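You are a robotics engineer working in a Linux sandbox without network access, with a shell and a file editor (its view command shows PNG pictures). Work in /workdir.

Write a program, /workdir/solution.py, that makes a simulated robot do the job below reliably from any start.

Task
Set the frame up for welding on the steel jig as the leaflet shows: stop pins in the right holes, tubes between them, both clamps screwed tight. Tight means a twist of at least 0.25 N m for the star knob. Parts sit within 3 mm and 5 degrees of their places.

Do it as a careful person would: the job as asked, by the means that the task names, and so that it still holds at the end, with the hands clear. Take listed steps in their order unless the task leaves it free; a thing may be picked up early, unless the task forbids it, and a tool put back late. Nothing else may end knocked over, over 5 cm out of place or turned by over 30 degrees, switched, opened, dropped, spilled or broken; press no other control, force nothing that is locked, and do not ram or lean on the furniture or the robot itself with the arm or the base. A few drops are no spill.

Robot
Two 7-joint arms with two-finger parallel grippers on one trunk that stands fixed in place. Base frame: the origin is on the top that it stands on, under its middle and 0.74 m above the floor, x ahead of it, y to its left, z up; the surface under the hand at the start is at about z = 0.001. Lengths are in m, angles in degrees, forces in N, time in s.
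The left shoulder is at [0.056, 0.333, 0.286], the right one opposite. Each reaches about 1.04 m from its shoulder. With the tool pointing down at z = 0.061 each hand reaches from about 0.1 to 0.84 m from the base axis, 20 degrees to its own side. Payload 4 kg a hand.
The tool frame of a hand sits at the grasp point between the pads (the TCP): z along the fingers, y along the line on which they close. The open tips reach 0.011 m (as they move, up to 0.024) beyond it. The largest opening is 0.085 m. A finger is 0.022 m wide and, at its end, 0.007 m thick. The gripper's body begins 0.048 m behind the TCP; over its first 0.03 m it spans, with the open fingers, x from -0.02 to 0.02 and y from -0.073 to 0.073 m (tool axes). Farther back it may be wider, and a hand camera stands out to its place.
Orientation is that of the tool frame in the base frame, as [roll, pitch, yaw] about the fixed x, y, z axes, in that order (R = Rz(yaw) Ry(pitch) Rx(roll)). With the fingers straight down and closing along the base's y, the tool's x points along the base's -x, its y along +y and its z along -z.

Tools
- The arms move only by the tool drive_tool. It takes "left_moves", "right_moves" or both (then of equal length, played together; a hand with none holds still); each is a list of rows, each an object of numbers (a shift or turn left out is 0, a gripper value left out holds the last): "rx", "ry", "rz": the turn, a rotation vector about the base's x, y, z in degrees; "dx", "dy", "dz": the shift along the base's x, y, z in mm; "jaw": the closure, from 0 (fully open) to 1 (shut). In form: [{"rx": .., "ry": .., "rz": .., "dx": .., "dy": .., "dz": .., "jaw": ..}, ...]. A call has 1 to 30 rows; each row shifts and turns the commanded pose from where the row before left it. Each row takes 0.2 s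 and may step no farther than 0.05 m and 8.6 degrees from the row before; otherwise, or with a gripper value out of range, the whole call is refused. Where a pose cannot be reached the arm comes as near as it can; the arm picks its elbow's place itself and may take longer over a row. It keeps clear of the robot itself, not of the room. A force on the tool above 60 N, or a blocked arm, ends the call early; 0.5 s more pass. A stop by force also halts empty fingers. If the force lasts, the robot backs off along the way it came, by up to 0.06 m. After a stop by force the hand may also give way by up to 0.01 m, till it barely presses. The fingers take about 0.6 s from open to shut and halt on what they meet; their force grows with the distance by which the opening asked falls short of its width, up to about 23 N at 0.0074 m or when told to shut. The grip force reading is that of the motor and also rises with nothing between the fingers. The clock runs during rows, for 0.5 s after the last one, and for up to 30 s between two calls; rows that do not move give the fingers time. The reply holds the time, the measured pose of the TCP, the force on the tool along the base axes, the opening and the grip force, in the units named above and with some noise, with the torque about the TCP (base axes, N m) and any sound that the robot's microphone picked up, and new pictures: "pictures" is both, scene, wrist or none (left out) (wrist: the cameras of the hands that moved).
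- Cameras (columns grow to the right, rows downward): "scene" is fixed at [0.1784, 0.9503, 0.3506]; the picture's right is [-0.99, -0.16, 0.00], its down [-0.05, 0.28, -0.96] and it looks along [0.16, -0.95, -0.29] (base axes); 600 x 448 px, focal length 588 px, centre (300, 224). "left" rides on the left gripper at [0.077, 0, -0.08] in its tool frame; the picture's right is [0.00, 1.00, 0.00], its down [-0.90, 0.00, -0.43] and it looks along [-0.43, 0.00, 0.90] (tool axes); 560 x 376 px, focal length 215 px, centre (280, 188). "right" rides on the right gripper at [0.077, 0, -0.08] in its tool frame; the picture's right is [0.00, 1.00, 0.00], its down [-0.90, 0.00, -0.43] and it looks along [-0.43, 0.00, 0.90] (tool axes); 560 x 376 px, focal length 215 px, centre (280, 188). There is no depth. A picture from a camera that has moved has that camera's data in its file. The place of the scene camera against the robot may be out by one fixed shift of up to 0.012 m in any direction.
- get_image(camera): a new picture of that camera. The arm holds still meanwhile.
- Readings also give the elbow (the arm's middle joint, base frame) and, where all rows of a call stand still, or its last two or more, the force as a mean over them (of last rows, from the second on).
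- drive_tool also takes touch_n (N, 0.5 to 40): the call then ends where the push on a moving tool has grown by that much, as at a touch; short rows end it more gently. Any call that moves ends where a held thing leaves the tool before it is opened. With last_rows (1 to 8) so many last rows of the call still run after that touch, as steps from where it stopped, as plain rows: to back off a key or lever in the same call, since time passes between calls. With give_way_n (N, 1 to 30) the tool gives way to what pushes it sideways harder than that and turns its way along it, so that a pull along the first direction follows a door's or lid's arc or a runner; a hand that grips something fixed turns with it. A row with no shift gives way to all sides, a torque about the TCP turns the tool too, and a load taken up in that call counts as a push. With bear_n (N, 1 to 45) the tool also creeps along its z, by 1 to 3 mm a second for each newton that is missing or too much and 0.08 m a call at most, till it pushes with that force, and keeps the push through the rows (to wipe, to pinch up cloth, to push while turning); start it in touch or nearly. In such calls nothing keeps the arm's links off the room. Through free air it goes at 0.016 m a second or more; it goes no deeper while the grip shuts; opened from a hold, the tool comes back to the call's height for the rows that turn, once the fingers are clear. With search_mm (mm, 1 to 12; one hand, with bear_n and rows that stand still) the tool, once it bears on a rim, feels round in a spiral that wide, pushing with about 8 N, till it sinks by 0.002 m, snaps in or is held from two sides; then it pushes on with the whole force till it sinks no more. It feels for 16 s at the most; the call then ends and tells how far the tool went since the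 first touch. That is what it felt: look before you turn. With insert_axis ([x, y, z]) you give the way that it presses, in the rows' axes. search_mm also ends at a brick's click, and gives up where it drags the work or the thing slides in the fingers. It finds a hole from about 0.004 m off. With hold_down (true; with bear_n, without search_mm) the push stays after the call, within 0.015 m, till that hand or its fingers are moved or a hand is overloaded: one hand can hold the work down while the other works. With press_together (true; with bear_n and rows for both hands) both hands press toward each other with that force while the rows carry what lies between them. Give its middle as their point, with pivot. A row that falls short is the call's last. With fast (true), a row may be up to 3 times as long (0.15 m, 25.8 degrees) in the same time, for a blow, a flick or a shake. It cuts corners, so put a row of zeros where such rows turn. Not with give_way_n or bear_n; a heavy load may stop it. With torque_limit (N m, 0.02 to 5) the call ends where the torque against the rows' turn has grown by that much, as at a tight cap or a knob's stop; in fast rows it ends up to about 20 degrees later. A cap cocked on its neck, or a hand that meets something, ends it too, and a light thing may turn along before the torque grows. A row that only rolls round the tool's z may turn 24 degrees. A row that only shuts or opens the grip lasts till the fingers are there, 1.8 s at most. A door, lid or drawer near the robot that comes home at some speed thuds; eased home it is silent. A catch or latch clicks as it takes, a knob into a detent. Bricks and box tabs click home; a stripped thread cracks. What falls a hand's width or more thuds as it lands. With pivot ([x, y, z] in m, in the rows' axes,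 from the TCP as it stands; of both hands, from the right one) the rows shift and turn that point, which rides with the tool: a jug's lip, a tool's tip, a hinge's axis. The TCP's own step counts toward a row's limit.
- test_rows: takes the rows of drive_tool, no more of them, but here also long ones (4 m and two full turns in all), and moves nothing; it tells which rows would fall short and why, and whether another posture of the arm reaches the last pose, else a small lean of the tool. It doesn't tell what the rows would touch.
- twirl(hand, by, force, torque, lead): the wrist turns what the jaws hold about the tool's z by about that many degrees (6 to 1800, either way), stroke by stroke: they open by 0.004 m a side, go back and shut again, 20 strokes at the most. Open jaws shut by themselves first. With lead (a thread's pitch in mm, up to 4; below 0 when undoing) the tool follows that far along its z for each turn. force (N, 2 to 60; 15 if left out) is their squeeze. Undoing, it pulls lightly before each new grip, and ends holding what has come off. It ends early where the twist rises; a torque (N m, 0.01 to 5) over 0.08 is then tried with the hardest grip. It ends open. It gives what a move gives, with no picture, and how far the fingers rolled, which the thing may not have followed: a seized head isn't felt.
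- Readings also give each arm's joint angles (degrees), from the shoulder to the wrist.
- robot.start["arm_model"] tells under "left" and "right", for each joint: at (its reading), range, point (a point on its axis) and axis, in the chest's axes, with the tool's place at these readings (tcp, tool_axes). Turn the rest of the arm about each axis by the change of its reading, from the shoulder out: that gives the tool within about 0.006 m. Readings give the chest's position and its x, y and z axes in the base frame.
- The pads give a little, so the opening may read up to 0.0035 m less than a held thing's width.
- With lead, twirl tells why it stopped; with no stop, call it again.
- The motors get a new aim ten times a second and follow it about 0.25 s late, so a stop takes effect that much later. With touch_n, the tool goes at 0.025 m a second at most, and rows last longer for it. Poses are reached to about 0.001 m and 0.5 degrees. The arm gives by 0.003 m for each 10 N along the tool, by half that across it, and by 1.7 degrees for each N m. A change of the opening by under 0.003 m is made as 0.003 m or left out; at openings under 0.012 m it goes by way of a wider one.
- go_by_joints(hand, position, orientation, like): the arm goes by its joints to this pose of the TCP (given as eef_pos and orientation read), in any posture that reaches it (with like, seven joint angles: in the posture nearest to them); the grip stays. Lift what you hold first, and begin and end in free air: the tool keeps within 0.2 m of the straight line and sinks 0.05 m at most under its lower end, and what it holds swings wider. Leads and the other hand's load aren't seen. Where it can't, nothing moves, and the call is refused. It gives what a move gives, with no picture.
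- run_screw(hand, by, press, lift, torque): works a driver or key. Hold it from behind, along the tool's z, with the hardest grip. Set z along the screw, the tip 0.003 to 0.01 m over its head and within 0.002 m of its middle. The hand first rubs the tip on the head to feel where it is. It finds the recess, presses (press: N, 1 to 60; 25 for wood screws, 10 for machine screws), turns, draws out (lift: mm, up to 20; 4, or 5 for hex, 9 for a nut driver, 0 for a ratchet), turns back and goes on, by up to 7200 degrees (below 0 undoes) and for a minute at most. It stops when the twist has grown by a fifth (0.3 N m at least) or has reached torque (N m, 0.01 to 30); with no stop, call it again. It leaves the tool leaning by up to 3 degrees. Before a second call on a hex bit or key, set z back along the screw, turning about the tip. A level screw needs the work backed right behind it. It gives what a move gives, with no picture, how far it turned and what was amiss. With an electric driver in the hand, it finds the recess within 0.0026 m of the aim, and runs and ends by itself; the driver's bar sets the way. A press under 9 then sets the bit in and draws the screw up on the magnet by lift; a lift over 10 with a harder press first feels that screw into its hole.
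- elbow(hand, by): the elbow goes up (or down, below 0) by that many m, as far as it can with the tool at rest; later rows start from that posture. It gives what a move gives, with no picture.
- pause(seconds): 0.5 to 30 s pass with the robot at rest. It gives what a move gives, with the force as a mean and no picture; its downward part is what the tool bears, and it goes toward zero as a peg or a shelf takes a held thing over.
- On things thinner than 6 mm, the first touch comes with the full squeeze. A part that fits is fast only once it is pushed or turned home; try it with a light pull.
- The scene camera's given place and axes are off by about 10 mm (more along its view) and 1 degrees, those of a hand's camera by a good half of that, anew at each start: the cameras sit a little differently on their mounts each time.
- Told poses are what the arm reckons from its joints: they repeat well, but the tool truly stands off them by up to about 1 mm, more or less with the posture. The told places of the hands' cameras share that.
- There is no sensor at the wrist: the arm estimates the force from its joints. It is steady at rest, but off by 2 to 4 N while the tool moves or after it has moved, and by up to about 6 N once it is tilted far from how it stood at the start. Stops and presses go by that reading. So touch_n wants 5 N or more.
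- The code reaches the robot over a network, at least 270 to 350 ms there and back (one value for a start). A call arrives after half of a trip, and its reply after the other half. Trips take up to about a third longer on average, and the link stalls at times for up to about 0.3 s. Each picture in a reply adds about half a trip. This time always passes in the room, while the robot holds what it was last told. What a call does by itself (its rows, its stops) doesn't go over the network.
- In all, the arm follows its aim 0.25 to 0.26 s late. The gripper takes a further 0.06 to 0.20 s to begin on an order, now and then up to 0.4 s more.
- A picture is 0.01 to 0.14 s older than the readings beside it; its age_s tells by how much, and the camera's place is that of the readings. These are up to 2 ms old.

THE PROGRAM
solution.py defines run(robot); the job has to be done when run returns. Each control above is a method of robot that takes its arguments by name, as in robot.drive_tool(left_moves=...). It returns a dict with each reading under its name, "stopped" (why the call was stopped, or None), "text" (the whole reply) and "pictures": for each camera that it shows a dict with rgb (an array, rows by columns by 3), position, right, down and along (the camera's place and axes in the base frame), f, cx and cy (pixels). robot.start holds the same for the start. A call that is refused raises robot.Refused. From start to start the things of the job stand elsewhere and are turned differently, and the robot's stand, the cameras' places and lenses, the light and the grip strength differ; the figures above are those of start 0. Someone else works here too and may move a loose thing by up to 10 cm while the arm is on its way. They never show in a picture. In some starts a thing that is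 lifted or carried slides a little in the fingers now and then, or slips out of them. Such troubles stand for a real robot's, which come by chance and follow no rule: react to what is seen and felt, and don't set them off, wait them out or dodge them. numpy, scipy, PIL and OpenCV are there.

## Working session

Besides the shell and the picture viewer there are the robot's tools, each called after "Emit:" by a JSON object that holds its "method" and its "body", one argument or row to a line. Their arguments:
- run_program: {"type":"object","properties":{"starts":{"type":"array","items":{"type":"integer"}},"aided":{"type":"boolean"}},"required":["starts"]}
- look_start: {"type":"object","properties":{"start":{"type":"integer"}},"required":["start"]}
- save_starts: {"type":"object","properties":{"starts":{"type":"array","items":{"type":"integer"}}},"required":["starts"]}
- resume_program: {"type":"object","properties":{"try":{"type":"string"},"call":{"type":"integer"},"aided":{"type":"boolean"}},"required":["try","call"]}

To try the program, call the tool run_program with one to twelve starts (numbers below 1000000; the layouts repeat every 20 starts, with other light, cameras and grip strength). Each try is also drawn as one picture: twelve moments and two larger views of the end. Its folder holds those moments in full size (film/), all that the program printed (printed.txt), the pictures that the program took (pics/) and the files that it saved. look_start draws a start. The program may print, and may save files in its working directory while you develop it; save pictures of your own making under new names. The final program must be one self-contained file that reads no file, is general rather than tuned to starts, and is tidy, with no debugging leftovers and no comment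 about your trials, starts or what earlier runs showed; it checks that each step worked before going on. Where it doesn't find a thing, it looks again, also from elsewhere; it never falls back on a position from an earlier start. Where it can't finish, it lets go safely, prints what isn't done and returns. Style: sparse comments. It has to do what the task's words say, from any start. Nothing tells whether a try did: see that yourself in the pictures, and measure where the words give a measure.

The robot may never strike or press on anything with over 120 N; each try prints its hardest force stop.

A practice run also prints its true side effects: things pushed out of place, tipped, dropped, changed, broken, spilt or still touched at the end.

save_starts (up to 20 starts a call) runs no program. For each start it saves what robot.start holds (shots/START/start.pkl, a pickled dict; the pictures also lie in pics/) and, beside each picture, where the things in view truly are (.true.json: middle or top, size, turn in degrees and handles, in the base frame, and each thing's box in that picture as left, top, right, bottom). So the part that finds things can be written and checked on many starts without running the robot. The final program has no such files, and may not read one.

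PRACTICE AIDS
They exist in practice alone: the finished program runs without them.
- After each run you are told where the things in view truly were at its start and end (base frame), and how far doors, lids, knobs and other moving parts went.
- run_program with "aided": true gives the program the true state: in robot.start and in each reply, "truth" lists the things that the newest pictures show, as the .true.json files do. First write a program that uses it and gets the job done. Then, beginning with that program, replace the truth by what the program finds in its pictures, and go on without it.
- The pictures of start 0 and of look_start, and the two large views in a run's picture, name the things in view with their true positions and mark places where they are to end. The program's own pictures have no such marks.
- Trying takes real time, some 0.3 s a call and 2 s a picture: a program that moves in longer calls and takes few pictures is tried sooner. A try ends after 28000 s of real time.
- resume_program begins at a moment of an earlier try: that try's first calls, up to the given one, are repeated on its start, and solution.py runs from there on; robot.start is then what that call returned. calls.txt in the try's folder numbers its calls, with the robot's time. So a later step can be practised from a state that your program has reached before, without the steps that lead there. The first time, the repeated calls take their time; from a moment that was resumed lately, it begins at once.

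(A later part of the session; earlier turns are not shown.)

View /workdir/runs/024_start5154/film.png

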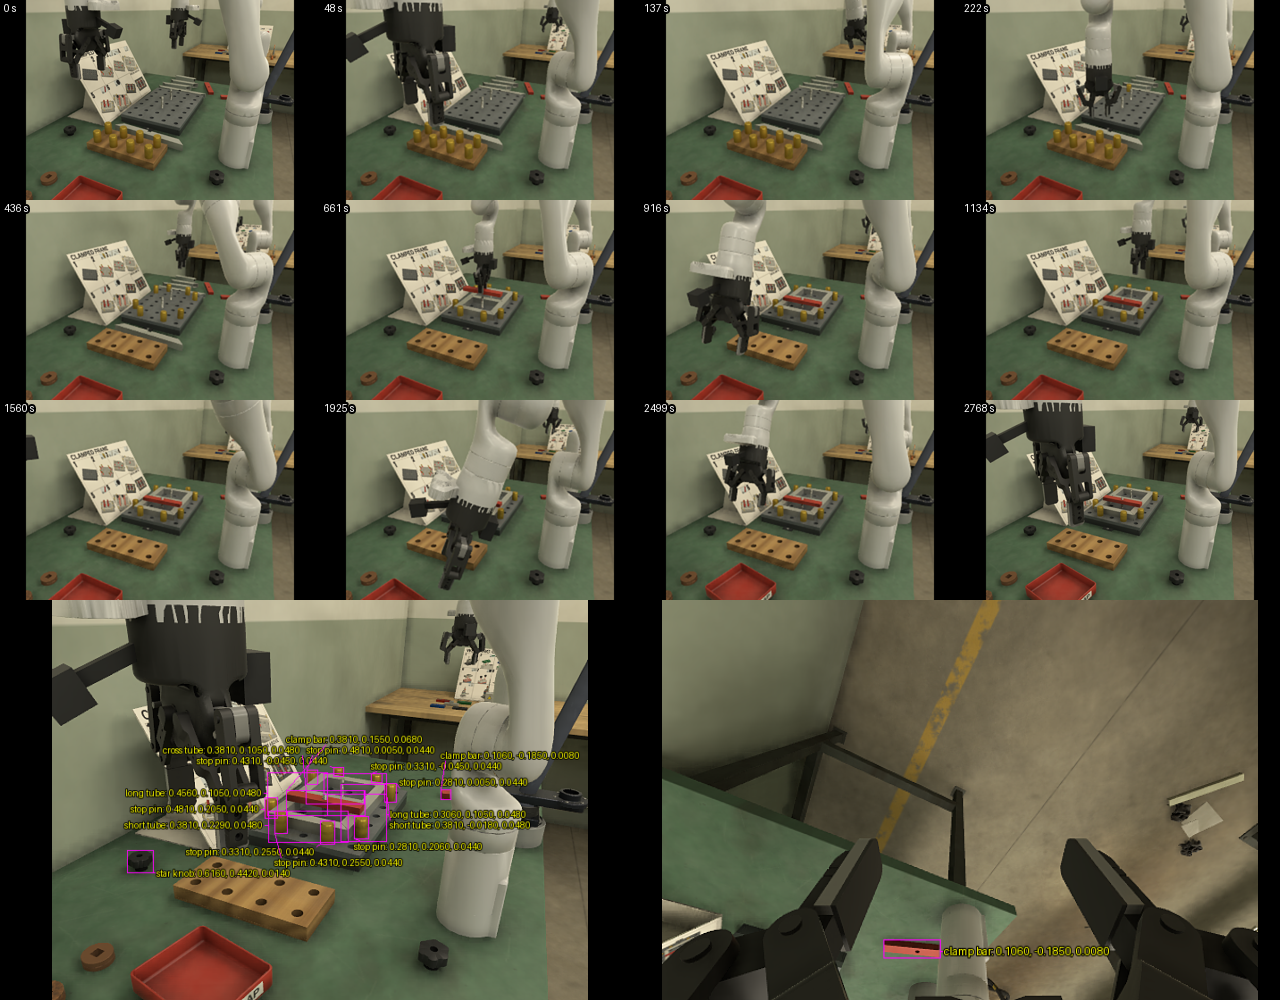

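```bash
cd /workdir && cat runs/024_start5154/printed.txt; cat src/45_lookout.py
```

```text
Stopped: too many tries at the clamp bar at x = 0 mm, y = -50 mm on the jig
Not done: clamp bar at x = 0 mm, y = -50 mm on the jig
Not done: star knob at x = 0 mm, y = 50 mm on the jig
Not done: star knob at x = 0 mm, y = -50 mm on the jig


def around(middle, radius):
    return middle + np.c_[np.vstack([ring(radius, 12), ring(radius / 2, 6)]), np.zeros(18)]


class Lookout(Bench):
    """Finds the jig and the parts with the hand cameras."""
    STATIONS = [(0, 0.33), (0.05, -0.33), (-0.2, -0.33), (-0.22, -0.05), (-0.2, 0.25), (0.22, 0.4),
                (-0.2, 0.5), (-0.4, -0.33), (0.25, -0.38), (0, 0), (0.03, 0.55), (-0.36, 0.12)]
    LEVELS = np.array([0, RACK_Z, PLATE_Z, PLATE_Z + 0.025, PLATE_Z + 0.04])

    def __init__(self, robot):
        super().__init__(robot)
        self.last_seen = {}

    def screens(self, arm):
        return self.stands() + self.link.trunk() + self.link.other(arm).links() + arm.links()[:1]

    def look(self, arm):
        arm.move(arm.aim, pictures='wrist')
        arm.view = View(arm, self.link.reply['pictures'][arm.name], self.screens(arm))
        return arm.view

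    def look_at(self, points, height, unlike=(), side=(0, 0, 0)):
        """A view of some points from above or somewhat from a side, unlike certain earlier views."""
        middle, options = points.mean(0), []
        obstacles, balls, screens = self.obstacles(), hand_balls(Arm.FULL), self.stands() + self.link.trunk()
        for arm in self.arms:
            roll = arm.roll()
            for yaw, (lean, slant) in product(range(0, 360, 30), ((0, 6), (0, 18), (0, 32), (-20, -8), (-20, 4))):
                R = tool_axes(yaw, lean)
                eye = middle + turn(UP, yaw) @ (-height * np.tan(np.radians(slant)), 0, height)
                T = pose(eye - R @ arm.eye[:3, 3], R=R)
                cost = arm.strain(T)
                if cost < np.inf and clearance(balls, T, obstacles + self.link.berth(arm)) > 0.02:
                    sight = unit(eye - middle)
                    steep = unit(eye - points)[:, 2] * Camera(arm, T, Arm.FULL, screens).shows(points)
                    cost += 8 * (1 - steep.mean()) + abs(arm.posture(T)[0][6] - roll) / 400 + apart(T, arm.aim)[0]
                    cost += sum(4 * ramp(np.linalg.norm(unit(view.p - middle) - sight), 0.45, 0.1) for view in unlike)
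                    options.append((cost + 6 * ramp(abs(sight @ side), 0.45, 0.2), arm, T))
        for _, arm, T in sorted(options, key=lambda option: option[0])[:8]:
            if self.travel(arm, T, Arm.FULL):
                return self.look(arm)
        return None

    def find_the_jig(self):
        views = [View(arm, self.link.reply['pictures'][arm.name], []) for arm in self.arms]
        guess = max(map(find_jig, views), key=lambda found: found[1])[0]
        for arm in self.arms:
            arm.move(pose((min(arm.aim[0, 3], 0.44), arm.aim[1, 3], 0.33), R=arm.aim[:3, :3]))
        views = []
        for middle in [guess[:3, 3], *((0.33, y, PLATE_Z) for y in (0, -0.25, 0.25, -0.5, 0.5))]:
            for _ in range(2):
                view = self.look_at(around(np.minimum(middle, (0.42, 1, 1)), 0.18), 0.38, views[-1:])
                if view is None:
                    break
                views.append(view)
                jig, count = find_jig(view)
                if count > 26:
                    self.jig = jig
                    return view.arm
                if count < 14:
                    break
                middle = jig[:3, 3]
        raise Stuck('the jig was not found')

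    def calibrate(self, arm):
        """Finds how the camera sits on the hand, and the jig to a fraction of a millimetre."""
        views, side = [], np.sign(arm.roll()) or 1
        obstacles, balls, holes = self.obstacles(), hand_balls(Arm.FULL), apply(self.jig, HOLES)
        for roll, height in ((115, 0.2), (60, 0.15), (0, 0.24), (-60, 0.15), (-115, 0.2), (-90, 0.27), (30, 0.2)):
            options = []
            for x, y in product((-0.12, -0.06, 0, 0.05), np.arange(-0.18, 0.19, 0.06)):
                p = apply(self.jig, (x, y, height - PLATE_Z))
                T = pose(p, R=tool_axes(heading(p - arm.foot) + 180 + side * roll))
                if arm.strain(T) < np.inf and clearance(balls, T, obstacles) > 0.02:
                    spread = min([0.14] + [np.linalg.norm(p[:2] - v.tool[:2, 3]) for v in views])
                    count = Camera(arm, T, Arm.FULL, []).shows(holes).sum()
                    options.append((arm.strain(T) - min(count, 24) / 6 - 14 * spread, T))
            if options and self.travel(arm, min(options, key=lambda option: option[0])[1], Arm.FULL):
                views.append(self.look(arm))
            if len(views) >= 5:
                eye, jig, good = calibrate(views, arm.eye, self.jig)
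                if good:
                    arm.eye, arm.jig, self.jig = eye, jig, jig
                    arm.white = plate_colour(views, jig)
                    return views
        raise Stuck(f'the {arm.name} camera could not be set by the jig')

    def find_the_leaflet(self, views):
        y = np.arange(-0.45, 0.45, 0.005)
        foot = apply(self.jig, np.c_[np.full_like(y, 0.181), y, np.full_like(y, 0.015 - PLATE_Z)])
        paper = 0
        for view in views:
            view.screens = view.screens[len(self.stands()):]
            paper = paper + view.shows(foot) * (1 - 2 * sample(view.tints['green'], view.project(foot)))
        middle = y[np.convolve(np.clip(paper, -1, 1), np.ones(85), 'same').argmax()]
        if abs(middle) < 0.2:
            self.leaflet = middle - 0.22, middle + 0.22

    def fit(self, kind, T, views, spread, without=None):
        seated = kind is PIN and T[2, 2] > 0.95
        seat = [Box(T @ pose((0, 0, -0.02)), (0.05, 0.05, 0.02))] * int(seated)
        return Fit(kind, T, views, self.things(without) + seat).refine(spread)

    def plausible(self, fit):
        """Whether a fit is good and leaves the part over the bench and outside everything else."""
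        middle, skin = apply(fit.T, fit.kind.middle), apply(fit.T, fit.kind.skin[:, :3])
        upper = np.c_[skin - middle, np.zeros(len(skin))][skin[:, 2] > middle[2] - 0.002]
        others = self.things() + self.stands() + self.link.trunk()
        return (fit.good and cv2.pointPolygonTest(self.outline, np.float32(self.cell_of(middle)), True) > -3
                and clearance(0.6 * upper, pose(middle), others) > -0.003
                and clearance(upper, pose(middle), [self.plate()]) > -0.003)

    def note(self, kind, T, strayed=False):
        part = Part(kind, T, strayed)
        self.parts.append(part)
        if part.middle[2] < 0.022:
            self.bare |= kind.boxes(T)[0].distance(self.floor(part.middle[2])) < 0.02
        return part

    def missing(self, kind):
        return kind.count - sum(part.kind is kind for part in self.parts)

    def map_bench(self, view):
        floor = self.floor()
        seen = view.shows(floor) & (np.linalg.norm(floor - view.p, axis=2) < 0.55)
        self.bare |= seen & (sample(view.tints['green'], view.project(floor)) > 0.6)
        solid = np.argwhere(ndimage.binary_opening(self.bare, iterations=2))
        if len(solid):
            self.outline = cv2.convexHull(solid.astype(np.int32))

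    def scan(self, view, kinds, middle, radius):
        """Takes in the parts that stand upright in a view, on the bench top or in the rack."""
        for kind in kinds:
            for _, T in candidates(view, kind, SAME, RACK_Z * (kind is PIN), middle, radius, 2 * kind.count + 2):
                if all(np.linalg.norm(part.T[:3, 3] - T[:3, 3]) > 0.015 for part in self.parts):
                    fit = self.fit(kind, T, [view], kind.level(3))
                    if fit.shown > 0.99 and self.plausible(fit) and self.missing(kind):
                        self.note(kind, fit.T)
        pins = np.array([part.T[:2, 3] for part in self.parts if part.kind is PIN])
        if self.rack is None and len(pins) == PIN.count:
            (x, y), size, yaw = cv2.minAreaRect((pins * 1000).astype(np.float32))
            self.rack = Box(pose((x / 1000, y / 1000, RACK_Z / 2), yaw), (*(np.array(size) / 2000 + 0.029), RACK_Z / 2))

    def survey(self):
        views = {station: [] for station in self.STATIONS}
        for station in self.STATIONS * 2:
            kinds = [kind for kind in KINDS if self.missing(kind)]
            if not kinds:
                return
            middle = apply(self.jig, (*station, -PLATE_Z))
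            view = self.look_at(around(middle, 0.16), 0.36, views[station])
            if view:
                views[station].append(view)
                self.map_bench(view)
                self.scan(view, kinds, middle, 0.27)

    def at_rest(self, kind, T, floor, view):
        """How a part that seems to lie at T on a level floor would rest on the things there, or None."""
        middle, along = apply(T, kind.middle), pose(yaw=heading(T[:, 0]))
        s = np.linspace(-1, 1, 31) * (kind.length / 2 - 0.006) * kind.slender
        z = np.arange(0.001, 0.1, 0.002)
        column = (middle * (1, 1, 0) + s[:, None] * along[:3, 0])[:, None] + z[:, None] * UP
        inside = np.any([box.distance(column) < 0 for box in self.things()], axis=0)
        heights, slopes = (inside * (z + 0.001)).max(1), np.linspace(-0.6, 0.6, 121)
        levels = (heights - slopes[:, None] * s).max(1)
        k = (levels + 0.005 * np.abs(slopes)).argmin()
        if abs(levels[k] - floor) > 0.012:
            return None
        ray = view.p - middle
        tilt = pose(middle, R=turn(along[:3, 1], -np.degrees(np.arctan(slopes[k])))) @ pose(-middle)
        return shifted(tilt @ T, ray / ray[2] * (levels[k] - floor))

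    def unclaimed(self, kind, T, view):
        """Whether a pose is out of line with every part of its kind that is accounted for."""
        ray = unit(apply(T, kind.middle) - view.p)
        return all(np.linalg.norm(np.cross(part.middle - view.p, ray)) > 0.008
                   for part in self.parts if part.kind is kind)

    def sightings(self, kind, view, middle, radius, hints=()):
        """The ways in which a stray part may lie near a point, going by one view."""
        guesses, kept = [], list(hints)
        for stance, floor in product(kind.stances, (0, 0.018, 0.035, 0.055, 0.075)):
            for score, T in candidates(view, kind, stance, floor, middle, radius, 6 + kind.count):
                guesses.append((score + 0.1 * (stance is SAME), self.at_rest(kind, T, floor, view)))
        for _, T in sorted(guesses, key=lambda guess: -guess[0]):
            if (T is not None and self.unclaimed(kind, T, view)
                    and not any(close(kind.alike(T, other), other, 0.005, 10) for other in kept)):
                kept.append(T)
        fits = [self.fit(kind, T, [view], kind.loose(3)) for T in kept[:20]]
        fits = [fit for fit in fits if fit.match > 0.6 and fit.tint > 0.3 and fit.shown > 0.4]
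        return sorted((fit for fit in fits if self.unclaimed(kind, fit.T, view)),
                      key=lambda fit: -fit.agreement - 0.15 * self.plausible(fit))

    def levelled(self, fit):
        """A fit made exactly level if it nearly is, on the nearest known height."""
        kind, T = fit.kind, fit.T
        if kind is PIN and abs(T[2, 2]) < 0.99:
            T = fit.T = T @ pose(yaw=heading(T[2, :2]) - 90)
        axis = T[:3, np.abs(T[2, :3]).argmax()]
        axis = axis * np.sign(axis[2])
        lean, middle = np.degrees(np.arccos(min(axis[2], 1))), apply(T, kind.middle)
        if lean < 12 and abs(T[2, 0]) * kind.length * kind.slender < 0.007:
            T = pose(middle, R=turn(unit(np.cross(axis, UP)), lean)) @ pose(-middle) @ T
            bases = [apply(T, kind.balls[:, :3])[:, 2].min()] + [T[2, 3]] * bool(T[2, 2] > 0.99)
            drop = min((level - base for level, base in product(self.LEVELS, bases)), key=abs)
            level = self.fit(kind, shifted(T, UP * drop), fit.views, kind.level(2))
            if abs(drop) < 0.006 and self.evidence(level) > 0.8 * self.evidence(fit):
                return level
        return fit

    @staticmethod
    def evidence(fit):
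        """How many edges bear a fit out, allowing each view its own small error of place."""
        spread = np.array([0.0007, 0.0007, 0.0007, 0.003, 0.003, 0.003])
        frame = pose(apply(fit.T, fit.kind.middle))
        return sum(Fit(fit.kind, fit.T, [view], fit.boxes).settle(frame, spread).evidence for view in fit.views)

    def identify(self, kind, guesses, views):
        """The fit, among some guesses and their lookalikes, that the views bear out best, or None."""
        fits = [self.fit(kind, T, views, kind.loose(4)) for T in guesses]
        for T in [fit.T for fit in sorted(fits, key=lambda fit: -fit.evidence)[:2] if fit.match > 0.5]:
            fits += [self.fit(kind, T @ twin, views, kind.loose(2)) for twin in kind.twins]
        fits = [fit for fit in fits if fit.shown > 0.6 and self.plausible(fit)]
        if not fits:
            return None
        best = max(fits, key=lambda fit: self.evidence(fit) * (fit.agreement + 0.06 * abs(fit.T[2, 2])) ** 2)
        return self.levelled(best)

    def find_near(self, kind, middle, radius, first, hints):
        """The fit of a stray part near a point, from a view and a second, closer one, or None."""
        guesses = [fit.T for fit in self.sightings(kind, first, middle, radius + 0.04, hints)[:8]]
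        if not guesses:
            return None
        middle = apply(guesses[0], kind.middle)
        side = guesses[0][:3, 2] * (kind is LONG and abs(guesses[0][2, 2]) < 0.5)
        second = self.look_at(around(middle, 0.03 + kind.length / 2), 0.2 + 0.3 * kind.length, [first], side)
        if second is None:
            return None
        guesses += [fit.T for fit in self.sightings(kind, second, middle, 0.07)[:4]]
        return self.identify(kind, guesses, [first, second])

    def seek(self, kind, near, hints=()):
        """Looks for a stray part near a point, then all over the bench until a find leaves no doubt."""
        near = near * (1, 1, 0)
        stations = sorted(apply(self.jig, np.c_[self.STATIONS, np.full(len(self.STATIONS), -PLATE_Z)]),
                          key=lambda station: np.linalg.norm(station - near))
        views, best = [], None
        for middle, radius in [(near, 0.11), (near, 0.18), (near, 0.18)] + [(station, 0.2) for station in stations]:
            view = self.look_at(around(middle, radius + kind.length / 4), 0.22 + 0.7 * radius, views[-2:])
            if view:
                views.append(view)
                self.map_bench(view)
                fit = self.find_near(kind, middle, radius, view, hints)
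                if fit and (best is None or fit.agreement > best.agreement):
                    best = fit
            # A dark gap between other things can pass for a knob.
            if best and (kind is not KNOB or best.agreement > 0.76):
                break
        return best and self.note(kind, best.T, strayed=True)

    def find_again(self, part):
        self.parts.remove(part)
        self.last_seen[part.kind] = part.middle
        on_plate = shifted(part.T, UP * (PLATE_Z + part.kind.middle[2] - part.middle[2]))
        self.seek(part.kind, part.middle, [part.T, on_plate])

    def spot(self, part, view):
        """Measures a part anew; tells whether it is still there."""
        kind = part.kind
        for mm in (2, 6):
            spread = kind.level(mm) if part.level else (mm, mm, 1, 2, 1, kind.level(mm)[5])
            fit = self.fit(kind, part.T, [view], spread, part)
            if fit.good or mm == 2 and fit.match > 0.8 and fit.tint > 0.45:
                part.T = kind.alike(fit.T, part.T)
                return True
        return False

    def in_hand(self, arm, part, view):
        """Measures how a part sits in the fingers."""
        kind = part.kind
        known = Fit(kind, view.tool @ inv(arm.grasp), [view]).rate()
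        skew = 3 if kind is KNOB and part.strayed else 0.3
        for mm, degrees in ((2, 3), (5, 8), (12, 15)):
            spread = mm, 0.5, mm, skew, degrees, 0.3 if kind.slender else 3
            fit = Fit(kind, known.T, [view]).refine(spread, view.tool)
            # An edge behind a slender part can pass for its end, so a jump has to fit clearly better.
            jump = apart(fit.T, known.T)[0] > 0.0007
            if kind.slender and known.agreement > 0.6 and fit.match < known.match + 0.03 * jump:
                return True
            if fit.agreement > 0.6:
                risen = (apply(fit.T, kind.middle) - apply(known.T, kind.middle))[2]
                if kind is LONG and part.level and 0 < risen < 0.003:
                    # Glare makes a tube look wider, and so nearer, than it is.
                    fit = Fit(kind, shifted(fit.T, -UP * risen), [view]).refine((1.5, 0.2, 0, 0, 0, 0.1))
                arm.grasp = inv(kind.alike(fit.T, known.T)) @ view.tool
                return True
        return False
```

```bash
cd /workdir && cat src/48_handler.py src/50_job.py
```

```text
Stop = namedtuple('Stop', 'cost T gap roll')
Plan = namedtuple('Plan', 'cost arm grip pick drop path', defaults=[None])


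class Handler(Lookout):
    """Takes parts up and lays them down."""
    STEEPEST, SLANT_COST = 66, 1 / 12

    def __init__(self, robot):
        super().__init__(robot)
        self.shunned = []

    def dislike(self, arm, tool):
        """The cost of coming near poses that have failed with this arm."""
        gaps = [apart(tool, T) for other, T in self.shunned if other is arm]
        cost = sum(1.5 + 6 * ramp(askew, 25, 8) for off, askew in gaps if off < 0.05)
        return cost if cost < 7 else np.inf

    def stops(self, arm, kind, T, grip, spares, obstacles):
        """The ways in which a hand can stand with a grip at a part at T, given room for wider openings."""
        found, obstacles = [], obstacles + self.link.berth(arm)
        for same in T @ kind.symmetries:
            tool = same @ grip.T
            slant = np.degrees(np.arccos(np.clip(-tool[2, 2], -1, 1)))
            if slant > self.STEEPEST or arm.strain(shifted(tool, UP * 0.07)) == np.inf:
                continue
            cost = arm.strain(tool) + self.dislike(arm, tool) + slant * self.SLANT_COST
            if cost == np.inf:
                continue
            way = [shifted(tool, away(tool) * h) for h in (0, 0.012, 0.03, 0.06)]
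            for k, spare in enumerate(spares):
                balls, gap = hand_balls(grip.width + spare), grip.width + max(spare - 0.005, 0.007)
                body = balls[balls[:, 3] > 0.005]
                room = clearance(balls, way, obstacles)
                if room > 0.001 and clearance(body, tool, kind.boxes(same)) > -0.001:
                    crowd = ramp(clearance(body, way, obstacles), 0.02, 0) + ramp(room, 0.0025, 0)
                    found.append(Stop(cost + crowd + 0.6 * k * k, tool, gap, arm.posture(tool)[0][6]))
                    break
        return found

    def picks(self, part, T):
        """A function that gives the stops at which an arm can take a part at T by one of its grips."""
        obstacles = self.obstacles(part)

        @lru_cache(None)
        def of(arm, k):
            found = []
            for stop in self.stops(arm, part.kind, T, part.kind.grips[k], (0.017, 0.012, 0.007), obstacles):
                off, askew = apart(shifted(stop.T, UP * 0.1), arm.aim)
                tips = apply(stop.T, np.outer((1, -1), (0, stop.gap / 2 + 0.008, 0)) + (0, 0, 0.02))
                unknown = (tips[:, 2] < 0.02) & ~self.bare[self.cell_of(tips)]
                found.append(stop._replace(cost=stop.cost + off + askew / 300 + unknown.mean()))
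            return found
        return of

    def plans(self, part, T, goal, picks):
        """The ways to take a part from T to a goal, the handiest first."""
        kind, obstacles, found = part.kind, self.obstacles(part), []
        slants = np.array([kind.slants(T), kind.slants(goal)])
        bounds = [grip.cost for grip in kind.grips] + slants.sum(0) * self.SLANT_COST
        for k in np.argsort(bounds):
            if slants[:, k].max() > self.STEEPEST:
                continue
            found.sort(key=lambda plan: -plan.cost)
            while found and found[-1].cost < bounds[k] + 0.3:
                yield found.pop()
            grip = kind.grips[k]
            for arm in self.arms:
                drops = picks(arm, k) and self.stops(arm, kind, goal, grip, (0.006,), obstacles)
                pairs = [Plan(grip.cost + a.cost + b.cost + abs(b.roll - a.roll) / 150, arm, grip, a, b)
                         for a, b in product(picks(arm, k), drops)]
                found += sorted(pairs, key=lambda plan: plan.cost)[:4]
        yield from sorted(found, key=lambda plan: plan.cost)

    def plan(self, part, T, goal, picks=None):
        """The handiest way to take a part from T to a goal for which there is a route, or None."""
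        failed = []
        for plan in self.plans(part, T, goal, picks or self.picks(part, T)):
            if any(arm is plan.arm and max(apart(a, plan.pick.T)[1], apart(b, plan.drop.T)[1]) < 20
                   for arm, a, b in failed):
                continue
            over = shifted(plan.drop.T, UP * 0.04)
            path = self.way(plan.arm, plan.pick.T, over, plan.pick.roll, [plan.grip.width], part, plan.grip.T)
            if path:
                return plan._replace(path=path)
            failed.append((plan.arm, plan.pick.T, plan.drop.T))
            if len(failed) > 10:
                break
        return None

    def out_of_the_way(self, p):
        return min(abs(np.linalg.norm((p - arm.foot)[:2]) - 0.43) for arm in self.arms)

    def free_spots(self, part):
        """Poses on the bench top with room for a part, the handiest first."""
        floor = self.floor(0.012)
        room = ndimage.distance_transform_edt(ndimage.binary_closing(self.bare, iterations=2)) * self.CELL
        room = np.min([room] + [box.distance(floor) for box in self.obstacles(part)[1:]], axis=0)
        line = np.outer(np.linspace(-0.5, 0.5, 9), (part.kind.length, 0, 0))
        spots = []
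        for p, yaw in product(floor[::8, ::8][room[::8, ::8] > 0.035] * (1, 1, 0), range(0, 360, 30)):
            T = pose(p, yaw)
            clear = room[self.cell_of(apply(T, line))].min()
            if clear > 0.03:
                cost = 3 * np.linalg.norm(p - part.middle) + 8 * self.out_of_the_way(p) - 40 * min(clear, 0.07)
                spots.append((cost + CHANCE.random(), T))
        return [T for _, T in sorted(spots, key=lambda spot: spot[0])[:50]]

    def detour(self, part, goal=None):
        """A plan that lays a part down where it can go on to a goal, or else as upright as can be."""
        picks, spots, fallback = self.picks(part, part.T), self.free_spots(part), None
        for release, stance in part.kind.releases():
            plans = ((self.plan(part, part.T, spot @ release, picks), spot @ stance) for spot in spots)
            for plan, after in islice((each for each in plans if each[0]), 4):
                if goal is None or self.plan(part, after, goal):
                    return plan
                fallback = fallback or plan
        return fallback

    def shun(self, arm, T):
        self.shunned.append((arm, T))
        return False

    def pick(self, part, plan):
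        """Takes a part up by a plan; gives False if that has to be planned anew."""
        arm, pick, before = plan.arm, plan.pick.T, part.T
        hover = 0.14 if part.kind is LONG else 0.085
        hovers = [shifted(pick, way * h) for h in (hover, hover - 0.03) for way in (away(pick), UP)]
        if not any(arm.strain(T) < np.inf and self.travel(arm, T, plan.pick.gap) for T in hovers):
            return self.shun(arm, pick)
        if not self.spot(part, self.look(arm)):
            self.shun(arm, pick)
            self.find_again(part)
            raise Trouble(f'the {part.kind.name} is not where it was')
        off, askew = apart(part.T, before)
        if off > 0.006 or askew > 8:
            return False
        pick = part.T @ inv(before) @ pick
        start = shifted(pick, away(pick) * 0.036)
        if not arm.reaches([start, pick, *plan.path, plan.drop.T]):
            return self.shun(arm, plan.drop.T if arm.reaches([start, pick, plan.path[0]]) else pick)
        arm.move(start)
        if arm.shift(pick[:3, 3] - arm.at[:3, 3], step=0.005, touch_n=9):
            arm.shift(away(pick) * 0.0015)
        if apart(arm.at, pick)[0] < 0.005:
            if self.close_on(arm, part, pick, plan.grip):
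                return True
            arm.grip(plan.pick.gap)
        arm.move(shifted(pick, away(pick) * 0.06))
        return self.shun(arm, pick)

    def close_on(self, arm, part, pick, grip):
        """Shuts the fingers; tells whether they hold the part as they should."""
        arm.grip(0)
        if abs(arm.gap - grip.width) > 0.004:
            arm.grip(0)
        if abs(arm.gap - grip.width) > 0.004:
            return False
        arm.grasp = grip.T @ pose(apply(inv(pick), arm.at[:3, 3]) * (1, 0, 1))
        if part.kind.slender and not self.in_hand(arm, part, self.look(arm)):
            return False
        arm.held, arm.width, part.T = part, arm.gap, pick @ inv(grip.T)
        return True

    def take(self, part, planner):
        """Takes a part up by the first plan that works; gives that plan, or None if there is none."""
        for _ in range(12):
            plan = planner()
            if plan is None or self.pick(part, plan):
                return plan
        self.find_again(part)
        raise Trouble(f'the {part.kind.name} could not be taken')

    def release(self, arm):
        part, arm.held = arm.held, None
        part.T, part.strayed = arm.at @ inv(arm.grasp), True
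        arm.grip(min(arm.gap + 0.007, Arm.FULL))
        self.withdraw(arm, 0.13 if part.kind is LONG else 0.09)
        return part

    def set_down(self, arm, T):
        """Lays the held part down at T, or failing that where it is, and finds out how it lies."""
        depth = arm.at[2, 3]
        if self.travel(arm, shifted(T @ arm.grasp, UP * 0.06)):
            self.in_hand(arm, arm.held, self.look(arm))
            arm.move(shifted(T @ arm.grasp, UP * 0.03))
            depth = 0.036
        else:
            self.shun(arm, T @ arm.grasp)
        arm.shift(-UP * depth, step=0.005, touch_n=6)
        self.find_again(self.release(arm))

    def lay_aside(self, part, goal=None):
        plan = self.take(part, lambda: self.detour(part, goal))
        if plan:
            self.set_down(plan.arm, plan.drop.T @ inv(plan.grip.T))
        return plan is not None

    def ways_out(self, part):
        """Level shifts that give a part more room, the best first."""
        rim = apply(part.T, part.kind.balls[:, :3])
        low = rim[:, 2].min()
        walls = [box for box in self.obstacles(part) if box.top > low + 0.006]

        def room(by):
            return np.min([box.distance(rim + by) for box in walls], axis=0)

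        def unsafe(by):
            if low > RACK_Z + 0.004:
                return float(self.plate().distance((part.middle + by) * (1, 1, 0) + UP * PLATE_Z / 2) > -0.015)
            return 1 - self.bare[self.cell_of(rim + by)].mean()

        def cost(by):
            cramped = ramp(room(by), 0.025, 0)
            return (4 * cramped.mean() + cramped.max() + 5 * unsafe(by) + 4 * np.linalg.norm(by)
                    + 8 * self.out_of_the_way(part.middle + by))

        here = np.zeros(3)
        tightest = min(room(here).min(), 0.002) - 0.002
        shifts = [np.r_[by, 0] for length in (0.025, 0.045, 0.07, 0.1) for by in ring(length, 24)]
        return sorted((by for by in shifts if cost(by) < cost(here) and unsafe(by) < unsafe(here) + 0.05
                       and min(room(s * by).min() for s in np.linspace(0.1, 1, 10)) > tightest), key=cost)

    def drag_clear(self, part):
        """Draws a hemmed-in part out under the shut finger tips; tells whether there was a way to."""
        rim, balls = apply(part.T, part.kind.balls[:, :3]), hand_balls(0)
        for by in self.ways_out(part)[:12]:
            options = []
            for arm, along, yaw, lean in product(self.arms, (0, 0.25, -0.25), range(0, 360, 30), (0, 25, -25)):
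                spot = part.middle + part.T[:3, 0] * along * part.kind.length * part.kind.slender
                spot[2] = rim[np.linalg.norm((rim - spot)[:, :2], axis=1) < 0.032, 2].max()
                T = pose(spot, R=tool_axes(yaw, lean)) @ pose((0, 0, -tip_reach(0)))
                path = [shifted(T, step) for step in (UP * 0.06, 0, by / 2, by)]
                cost = sum(map(arm.strain, path)) + 8 * abs(along) + abs(lean) / 10 + apart(T, arm.aim)[1] / 300
                if cost < np.inf and clearance(balls, path, self.obstacles(part) + self.link.berth(arm)) > 0.003:
                    options.append((cost, arm, path))
            for _, arm, path in sorted(options, key=lambda option: option[0])[:3]:
                if self.travel(arm, path[0], 0) and arm.reaches(path):
                    arm.shift(-UP * 0.04)
                    if arm.shift(-UP * 0.03, step=0.005, touch_n=6):
                        arm.move(arm.aim, bear_n=8)
                        arm.shift(by, step=0.005, bear_n=8)
                        part.T = shifted(part.T, by)
                    self.withdraw(arm, 0.07)
                    self.find_again(part)
                    return True
        return False

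    def free_hands(self):
        """After a mishap: puts back what is held, and looks for what has slipped out."""
        for arm in self.arms:
            if arm.held and not arm.lost_hold:
                try:
                    self.set_down(arm, arm.held.T)
                except Trouble:
                    if arm.held and not arm.lost_hold:
                        arm.shift(-UP * arm.at[2, 3], step=0.005, touch_n=6)
                        self.find_again(self.release(arm))
            if arm.held:
                part, arm.held = arm.held, None
                part.T = arm.at @ inv(arm.grasp)
                self.withdraw(arm, 0.08)
                self.find_again(part)


class Slot:
    """A place on the jig; entry is the height from which a part goes straight down into it."""

    def __init__(self, kind, p, yaw, entry):
        self.kind, self.nominal, self.entry = kind, pose(p, yaw), entry
        self.part = self.found = None
        self.tries = 0
        self.tight = False

    def __str__(self):
        return '{} at x = {:.0f} mm, y = {:.0f} mm on the jig'.format(self.kind.name, *self.nominal[:2, 3] * 1000)

    @property
    def done(self):
        return self.part is not None and (self.tight or self.kind is not KNOB)

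    def holds(self, found, slack=0.0024):
        """Whether a part found at this pose on the jig sits well."""
        if found is None or self.kind.tilt(found) > 3:
            return False
        if self.kind is KNOB:
            found = shifted(found, UP * np.clip(self.nominal[2, 3] - found[2, 3], 0, THREAD))
        off, askew = apart(self.kind.alike(found, self.nominal), self.nominal)
        return off < slack and (askew < 3 or not self.kind.slender)


class Job(Handler):
    NUDGES = np.array([(0, 0), (0, 0), (0, 1), (0, -1), (1, 0), (-1, 0), (1.2, 1.2), (-1.2, -1.2)]) * 0.001

    def __init__(self, robot):
        super().__init__(robot)
        pins = [(x * u, y * v, 0) for y, x, (u, v) in product((-1, 1), (1, -1), ((0.05, 0.15), (0.1, 0.1)))]
        self.slots = ([Slot(PIN, p, 0, 0.02) for p in sorted(pins, key=lambda p: p[1])]
                      + [Slot(LONG, (0.0735 * s, 0, 0), 90 * s, 0.038) for s in (1, -1)]
                      + [Slot(SHORT, (0, 0.1235 * s, 0), 90 + 90 * s, 0.038) for s in (1, -1)]
                      + [Slot(CROSS, (0, 0, 0), 0, 0.025)]
                      + [Slot(BAR, (0, 0.05 * s, 0.025), 0, 0.027) for s in (1, -1)]
                      + [Slot(KNOB, (0, 0.05 * s, 0.04 + THREAD), 0, 0.004) for s in (1, -1)])

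    def placed(self, kind):
        return [slot for slot in self.slots if slot.kind is kind and slot.part]

    def loose(self):
        return [part for part in self.parts if all(slot.part is not part for slot in self.slots)]

    def goal(self, slot):
        """Where on the jig to set a part down, given where its neighbours have come to lie."""
        goal, longs = slot.nominal, [other.found[:2, 3] - other.nominal[:2, 3] for other in self.placed(LONG)]
        if slot.kind is LONG:
            return goal @ pose((0, -0.001, 0))
        if slot.kind is SHORT and len(longs) == 2:
            s = np.sign(goal[1, 3])
            far, near = s * longs[0][1] - longs[0][0], s * longs[1][1] + longs[1][0]
            return shifted(goal, np.clip(((near - far) / 2, s * (near + far + 0.002) / 4, 0), -0.0008, 0.0008))
        if slot.kind is CROSS and len(longs) == 2:
            return pose((*np.mean(longs, 0), 0), heading((0.13, longs[0][1] - longs[1][1])))
        return goal

    def approach(self, arm, slot, seat):
        """Lines the held part up just over whatever it has to pass closely; tells whether it got there."""
        steps = np.array([0.0095, 0.007, 0.005, 0.003])
        if slot.kind not in (LONG, SHORT):
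            arm.home_in(seat, slot.entry + steps)
            return True
        inward = self.jig[:3, :3] @ slot.nominal[:3, 1]
        mitres = 0.025 * bool(self.placed(SHORT if slot.kind is LONG else LONG))
        arm.move(shifted(seat, inward * 0.003 + UP * (slot.entry + 0.008)))
        if arm.shift(-UP * (slot.entry + 0.008 - mitres - steps[0]), step=0.005, touch_n=7):
            return False
        to_pins = 0.0014 + (inv(slot.nominal) @ self.goal(slot))[1, 3]
        arm.home_in(shifted(seat, -inward * to_pins * bool(mitres)), mitres + steps)
        if mitres and not arm.shift(-UP * 0.008, step=0.003, touch_n=6):
            arm.shift(inward * to_pins - UP * 0.012, step=0.003, touch_n=8)
        return True

    def work_in(self, arm, height):
        """Slides and turns the cross tube a little under a light push, so that its tabs find the notches."""
        middle = pose((arm.at @ inv(arm.grasp))[:3, 3])
        pressed = inv(middle) @ shifted(arm.aim, -UP * (height + 0.0005))
        wave = np.sin(np.linspace(0, 2 * np.pi, 13))
        steps = [pose(self.jig[:3, 1] * 0.0019 * s) for s in wave] + [pose(yaw=1.6 * s) for s in wave]
        arm.move([middle @ step @ pressed for step in steps])

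    def insert(self, arm, slot, end):
        """Brings the held part over its place and down into it."""
        kind, goal, slide = slot.kind, self.goal(slot), np.zeros(3)
        turned = inv(self.jig @ goal) @ end
        seat = arm.jig @ goal @ turned @ arm.grasp
        over = UP * (slot.entry + 0.016)
        if not self.travel(arm, shifted(seat, over)):
            self.shun(arm, seat)
            raise Trouble(f'no way to the place of the {slot}')
        for k, nudge in enumerate(self.NUDGES):
            view = self.look(arm)
            self.in_hand(arm, arm.held, view)
            axis = (view.tool @ inv(arm.grasp))[:3, 0]
            if k and kind.slender and abs(axis[2]) > 0.03:
                # One end was caught and the part has tipped in the fingers: go toward the low end.
                slide, nudge = slide - 0.0012 * np.sign(axis[2]) * axis * (1, 1, 0), (0, 0)
            seat = shifted(register(view, arm.jig) @ goal @ turned @ arm.grasp, slide + (*nudge, 0))
            room = clearance(hand_balls(arm.gap), seat, self.obstacles())
            if room < -0.0015 or not arm.reaches([shifted(seat, over), seat]):
                break
            if self.approach(arm, slot, seat):
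                arm.shift(UP * (seat[2, 3] - 0.004 - arm.at[2, 3]), step=0.003, touch_n=6)
                if kind is CROSS and 0.0008 < arm.at[2, 3] - seat[2, 3] < 0.005:
                    self.work_in(arm, arm.at[2, 3] - seat[2, 3])
                if arm.at[2, 3] - seat[2, 3] < (0.0016 if kind in (CROSS, KNOB) else 0.004):
                    return
            arm.move(shifted(seat, over), step=0.02)
        raise Trouble(f'the {slot} does not go in')

    def start_thread(self, arm):
        """Gives the knob its first turn, so that it stays on the stud when it is let go."""
        knob, obstacles = pose((arm.at @ inv(arm.grasp))[:3, 3]), self.obstacles()
        pressed = inv(knob) @ shifted(arm.aim, -UP * 0.001)
        path = list(takewhile(lambda T: arm.strain(T) < np.inf and clearance(hand_balls(arm.gap), T, obstacles) > 0.001,
                              [knob @ pose(yaw=-a) @ pressed for a in range(0, 65, 8)]))
        if path and arm.reaches(path):
            arm.move(path)

    def measure(self, part, goal, view):
        """Where on the jig a part lies that should be near a goal there, or None."""
        kind, jig = part.kind, register(view, view.arm.jig)
        fits = []
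        for mm in (1.5, 6):
            fits.append(self.fit(kind, jig @ goal, [view], kind.level(mm), part))
            if fits[-1].good:
                return inv(jig) @ fits[-1].T
        faint = fits[0]
        return inv(jig) @ faint.T if faint.match > 0.65 and faint.tint > 0.45 and faint.shown > 0.5 else None

    def book(self, slot, part, found):
        slot.part, slot.found, part.T = part, found, self.jig @ found

    def unclamped(self):
        """The tubes and bars in place that no knob holds yet."""
        knobs = [slot.nominal[1, 3] for slot in self.placed(KNOB)]
        return (self.placed(LONG) * (not knobs) + self.placed(SHORT) + self.placed(CROSS)
                + [slot for slot in self.placed(BAR) if slot.nominal[1, 3] not in knobs])

    def hemmed_in(self, slot):
        """Whether later parts hide so much of a tube that only a gross shift of it can be told."""
        return slot.kind in (LONG, SHORT, CROSS) and self.placed(BAR) or slot.kind is LONG and self.placed(CROSS)

    def inspect(self, slots, view=None):
        """Measures parts at their places; one that two views show out of place counts as loose again."""
        views, astray = [], {}
        for _ in range(2):
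            if view is None and slots:
                points = np.vstack([apply(slot.part.T, slot.kind.balls[::4, :3]) for slot in slots])
                view = self.look_at(points, 0.14 + 0.35 * np.ptp(points, axis=0).max(), views)
            if view is None:
                break
            astray = {}
            for slot in slots:
                found = self.measure(slot.part, slot.found, view)
                if slot.holds(found):
                    self.book(slot, slot.part, found)
                elif not (self.hemmed_in(slot) and slot.holds(found, 0.005)):
                    astray[slot] = found
            slots, views, view = list(astray), [view], None
        for slot, found in astray.items():
            part, slot.part = slot.part, None
            if found is None:
                self.find_again(part)
            else:
                part.T = self.jig @ found
        if any(slot.kind is LONG for slot in astray):
            for slot in self.placed(CROSS) + self.placed(BAR):
                slot.part = None

    def twirl(self, arm, axis, by, force, torque):
        """Turns a knob, then centres the hand on it again; gives how far the fingers rolled and why they stopped."""
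        reply = self.link.call('twirl', hand=arm.name, by=by, force=force, torque=torque, lead=LEAD * 1000)
        arm.aim = arm.at
        back = (axis - arm.aim[:3, 3]) * (1, 1, 0)
        if 0.0015 < np.linalg.norm(back) < 0.008:
            arm.shift(back, step=0.003, touch_n=9)
        return reply['fingers rolled'], reply['stopped'] or ''

    def screw_down(self, arm, way):
        """Runs a knob down its thread; tells whether it then stands a twist well over the one asked for."""
        axis, left = arm.at[:3, 3], 360 * way / LEAD + 400
        force, torque = (15, 0.4) if way > 0.001 else (60, 0.3)
        while left > 30:
            rolled, stopped = self.twirl(arm, axis, min(left, 1080), force, torque)
            left = 0 if stopped or rolled < 30 else left - rolled
        for torque in (0.5, 0.4, 0.34, 0.34):
            rolled, stopped = self.twirl(arm, axis, 45, 60, torque)
            if 'rose to the torque' in stopped and rolled < 15:
                return True
        return False

    def tighten(self, slot):
        """Screws a knob tight and looks that it is down on its bar."""
        part, grip = slot.part, min(KNOB.grips, key=lambda grip: grip.cost + grip.T[2, 2])
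        down = shifted(slot.nominal, -UP * THREAD)
        way = slot.found[2, 3] - down[2, 3]
        stops = [(stop, arm) for arm in self.arms for stop in
                 self.stops(arm, KNOB, self.jig @ shifted(down, UP * way), grip, (0.017, 0.012), self.obstacles(part))]
        for stop, arm in sorted(stops, key=lambda each: each[0].cost + apart(each[0].T, each[1].aim)[1] / 90):
            if self.travel(arm, shifted(stop.T, UP * 0.06), stop.gap):
                break
        else:
            raise Trouble(f'no way to the {slot}')
        arm.home_in(arm.jig @ inv(self.jig) @ stop.T, (0.025, 0.012, 0.005))
        arm.shift(UP * (stop.T[2, 3] - arm.at[2, 3]), step=0.004, touch_n=9)
        firm = self.screw_down(arm, way)
        self.withdraw(arm, 0.08)
        view = self.look(arm)
        found = self.measure(part, down, view)
        if found is not None and apart(found, down)[0] < 0.0025:
            self.book(slot, part, found)
            slot.tight = firm
        else:
            self.inspect([slot], view)

    def place(self, slot, part):
        """Takes a part straight to its place; tells whether there is a way to."""
        plan = self.take(part, lambda: self.plan(part, part.T, self.jig @ self.goal(slot)))
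        if plan:
            self.insert(plan.arm, slot, plan.drop.T @ inv(plan.grip.T))
            if slot.kind is KNOB:
                self.start_thread(plan.arm)
            self.release(plan.arm)
            self.shunned = []
            self.book(slot, part, part.kind.alike(self.goal(slot), inv(self.jig) @ part.T))
            self.inspect([slot] + [other for other in self.unclamped() if other is not slot], self.look(plan.arm))
        return plan is not None

    def fill(self, slot):
        """Does the next thing that is needed to get a part into a place."""
        goal = self.jig @ self.goal(slot)
        parts = sorted((part for part in self.loose() if part.kind is slot.kind),
                       key=lambda part: np.linalg.norm(part.middle - goal[:3, 3]) - part.strayed)
        for part in parts:
            if slot.holds(inv(self.jig) @ part.T):
                return self.book(slot, part, inv(self.jig) @ part.T)
        for part in sorted(self.loose(), key=lambda part: -part.middle[2]):
            over_jig = self.plate().distance(apply(part.T, part.kind.balls[:, :3]) * (1, 1, 0)).min() < 0.001
            if part not in parts and over_jig and self.lay_aside(part):
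                return
        if not parts:
            if not self.seek(slot.kind, self.last_seen.get(slot.kind, goal[:3, 3])):
                raise Stuck(f'no {slot.kind.name} can be found')
            return
        for part in parts:
            if self.place(slot, part) or self.lay_aside(part, goal):
                return
        if any(map(self.drag_clear, parts)):
            return
        for other in self.loose():
            near = clearance(slot.kind.balls, parts[0].T, other.kind.boxes(other.T)) < 0.03
            if other not in parts and near and self.lay_aside(other):
                return
        self.shunned = []
        self.find_again(parts[0])

    def work(self):
        first = self.find_the_jig()
        self.find_the_leaflet(self.calibrate(first) + self.calibrate(self.link.other(first)))
        self.survey()
        self.assemble()

    def assemble(self):
        mishap = False
        while slot := next((slot for slot in self.slots if not slot.done), None):
            slot.tries += 1
            if slot.tries > 25:
                raise Stuck(f'too many tries at the {slot}')
            try:
                if mishap:
                    self.free_hands()
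                    self.inspect(self.unclamped())
                elif slot.part:
                    self.tighten(slot)
                else:
                    self.fill(slot)
                slot.tries, mishap = slot.tries - mishap, False
            except (Trouble, self.link.robot.Refused):
                mishap = True

    def stand_clear(self):
        """Lets go of anything still held and takes both hands away from the work."""
        for arm in sorted(self.arms, key=lambda arm: arm.held is None):
            try:
                if arm.held and not arm.lost_hold:
                    arm.shift(-UP * arm.at[2, 3], step=0.005, touch_n=6)
                if arm.held:
                    self.release(arm)
                self.park(arm)
            except (Trouble, self.link.robot.Refused) as trouble:
                print(f'The {arm.name} hand is not clear:', trouble)
```

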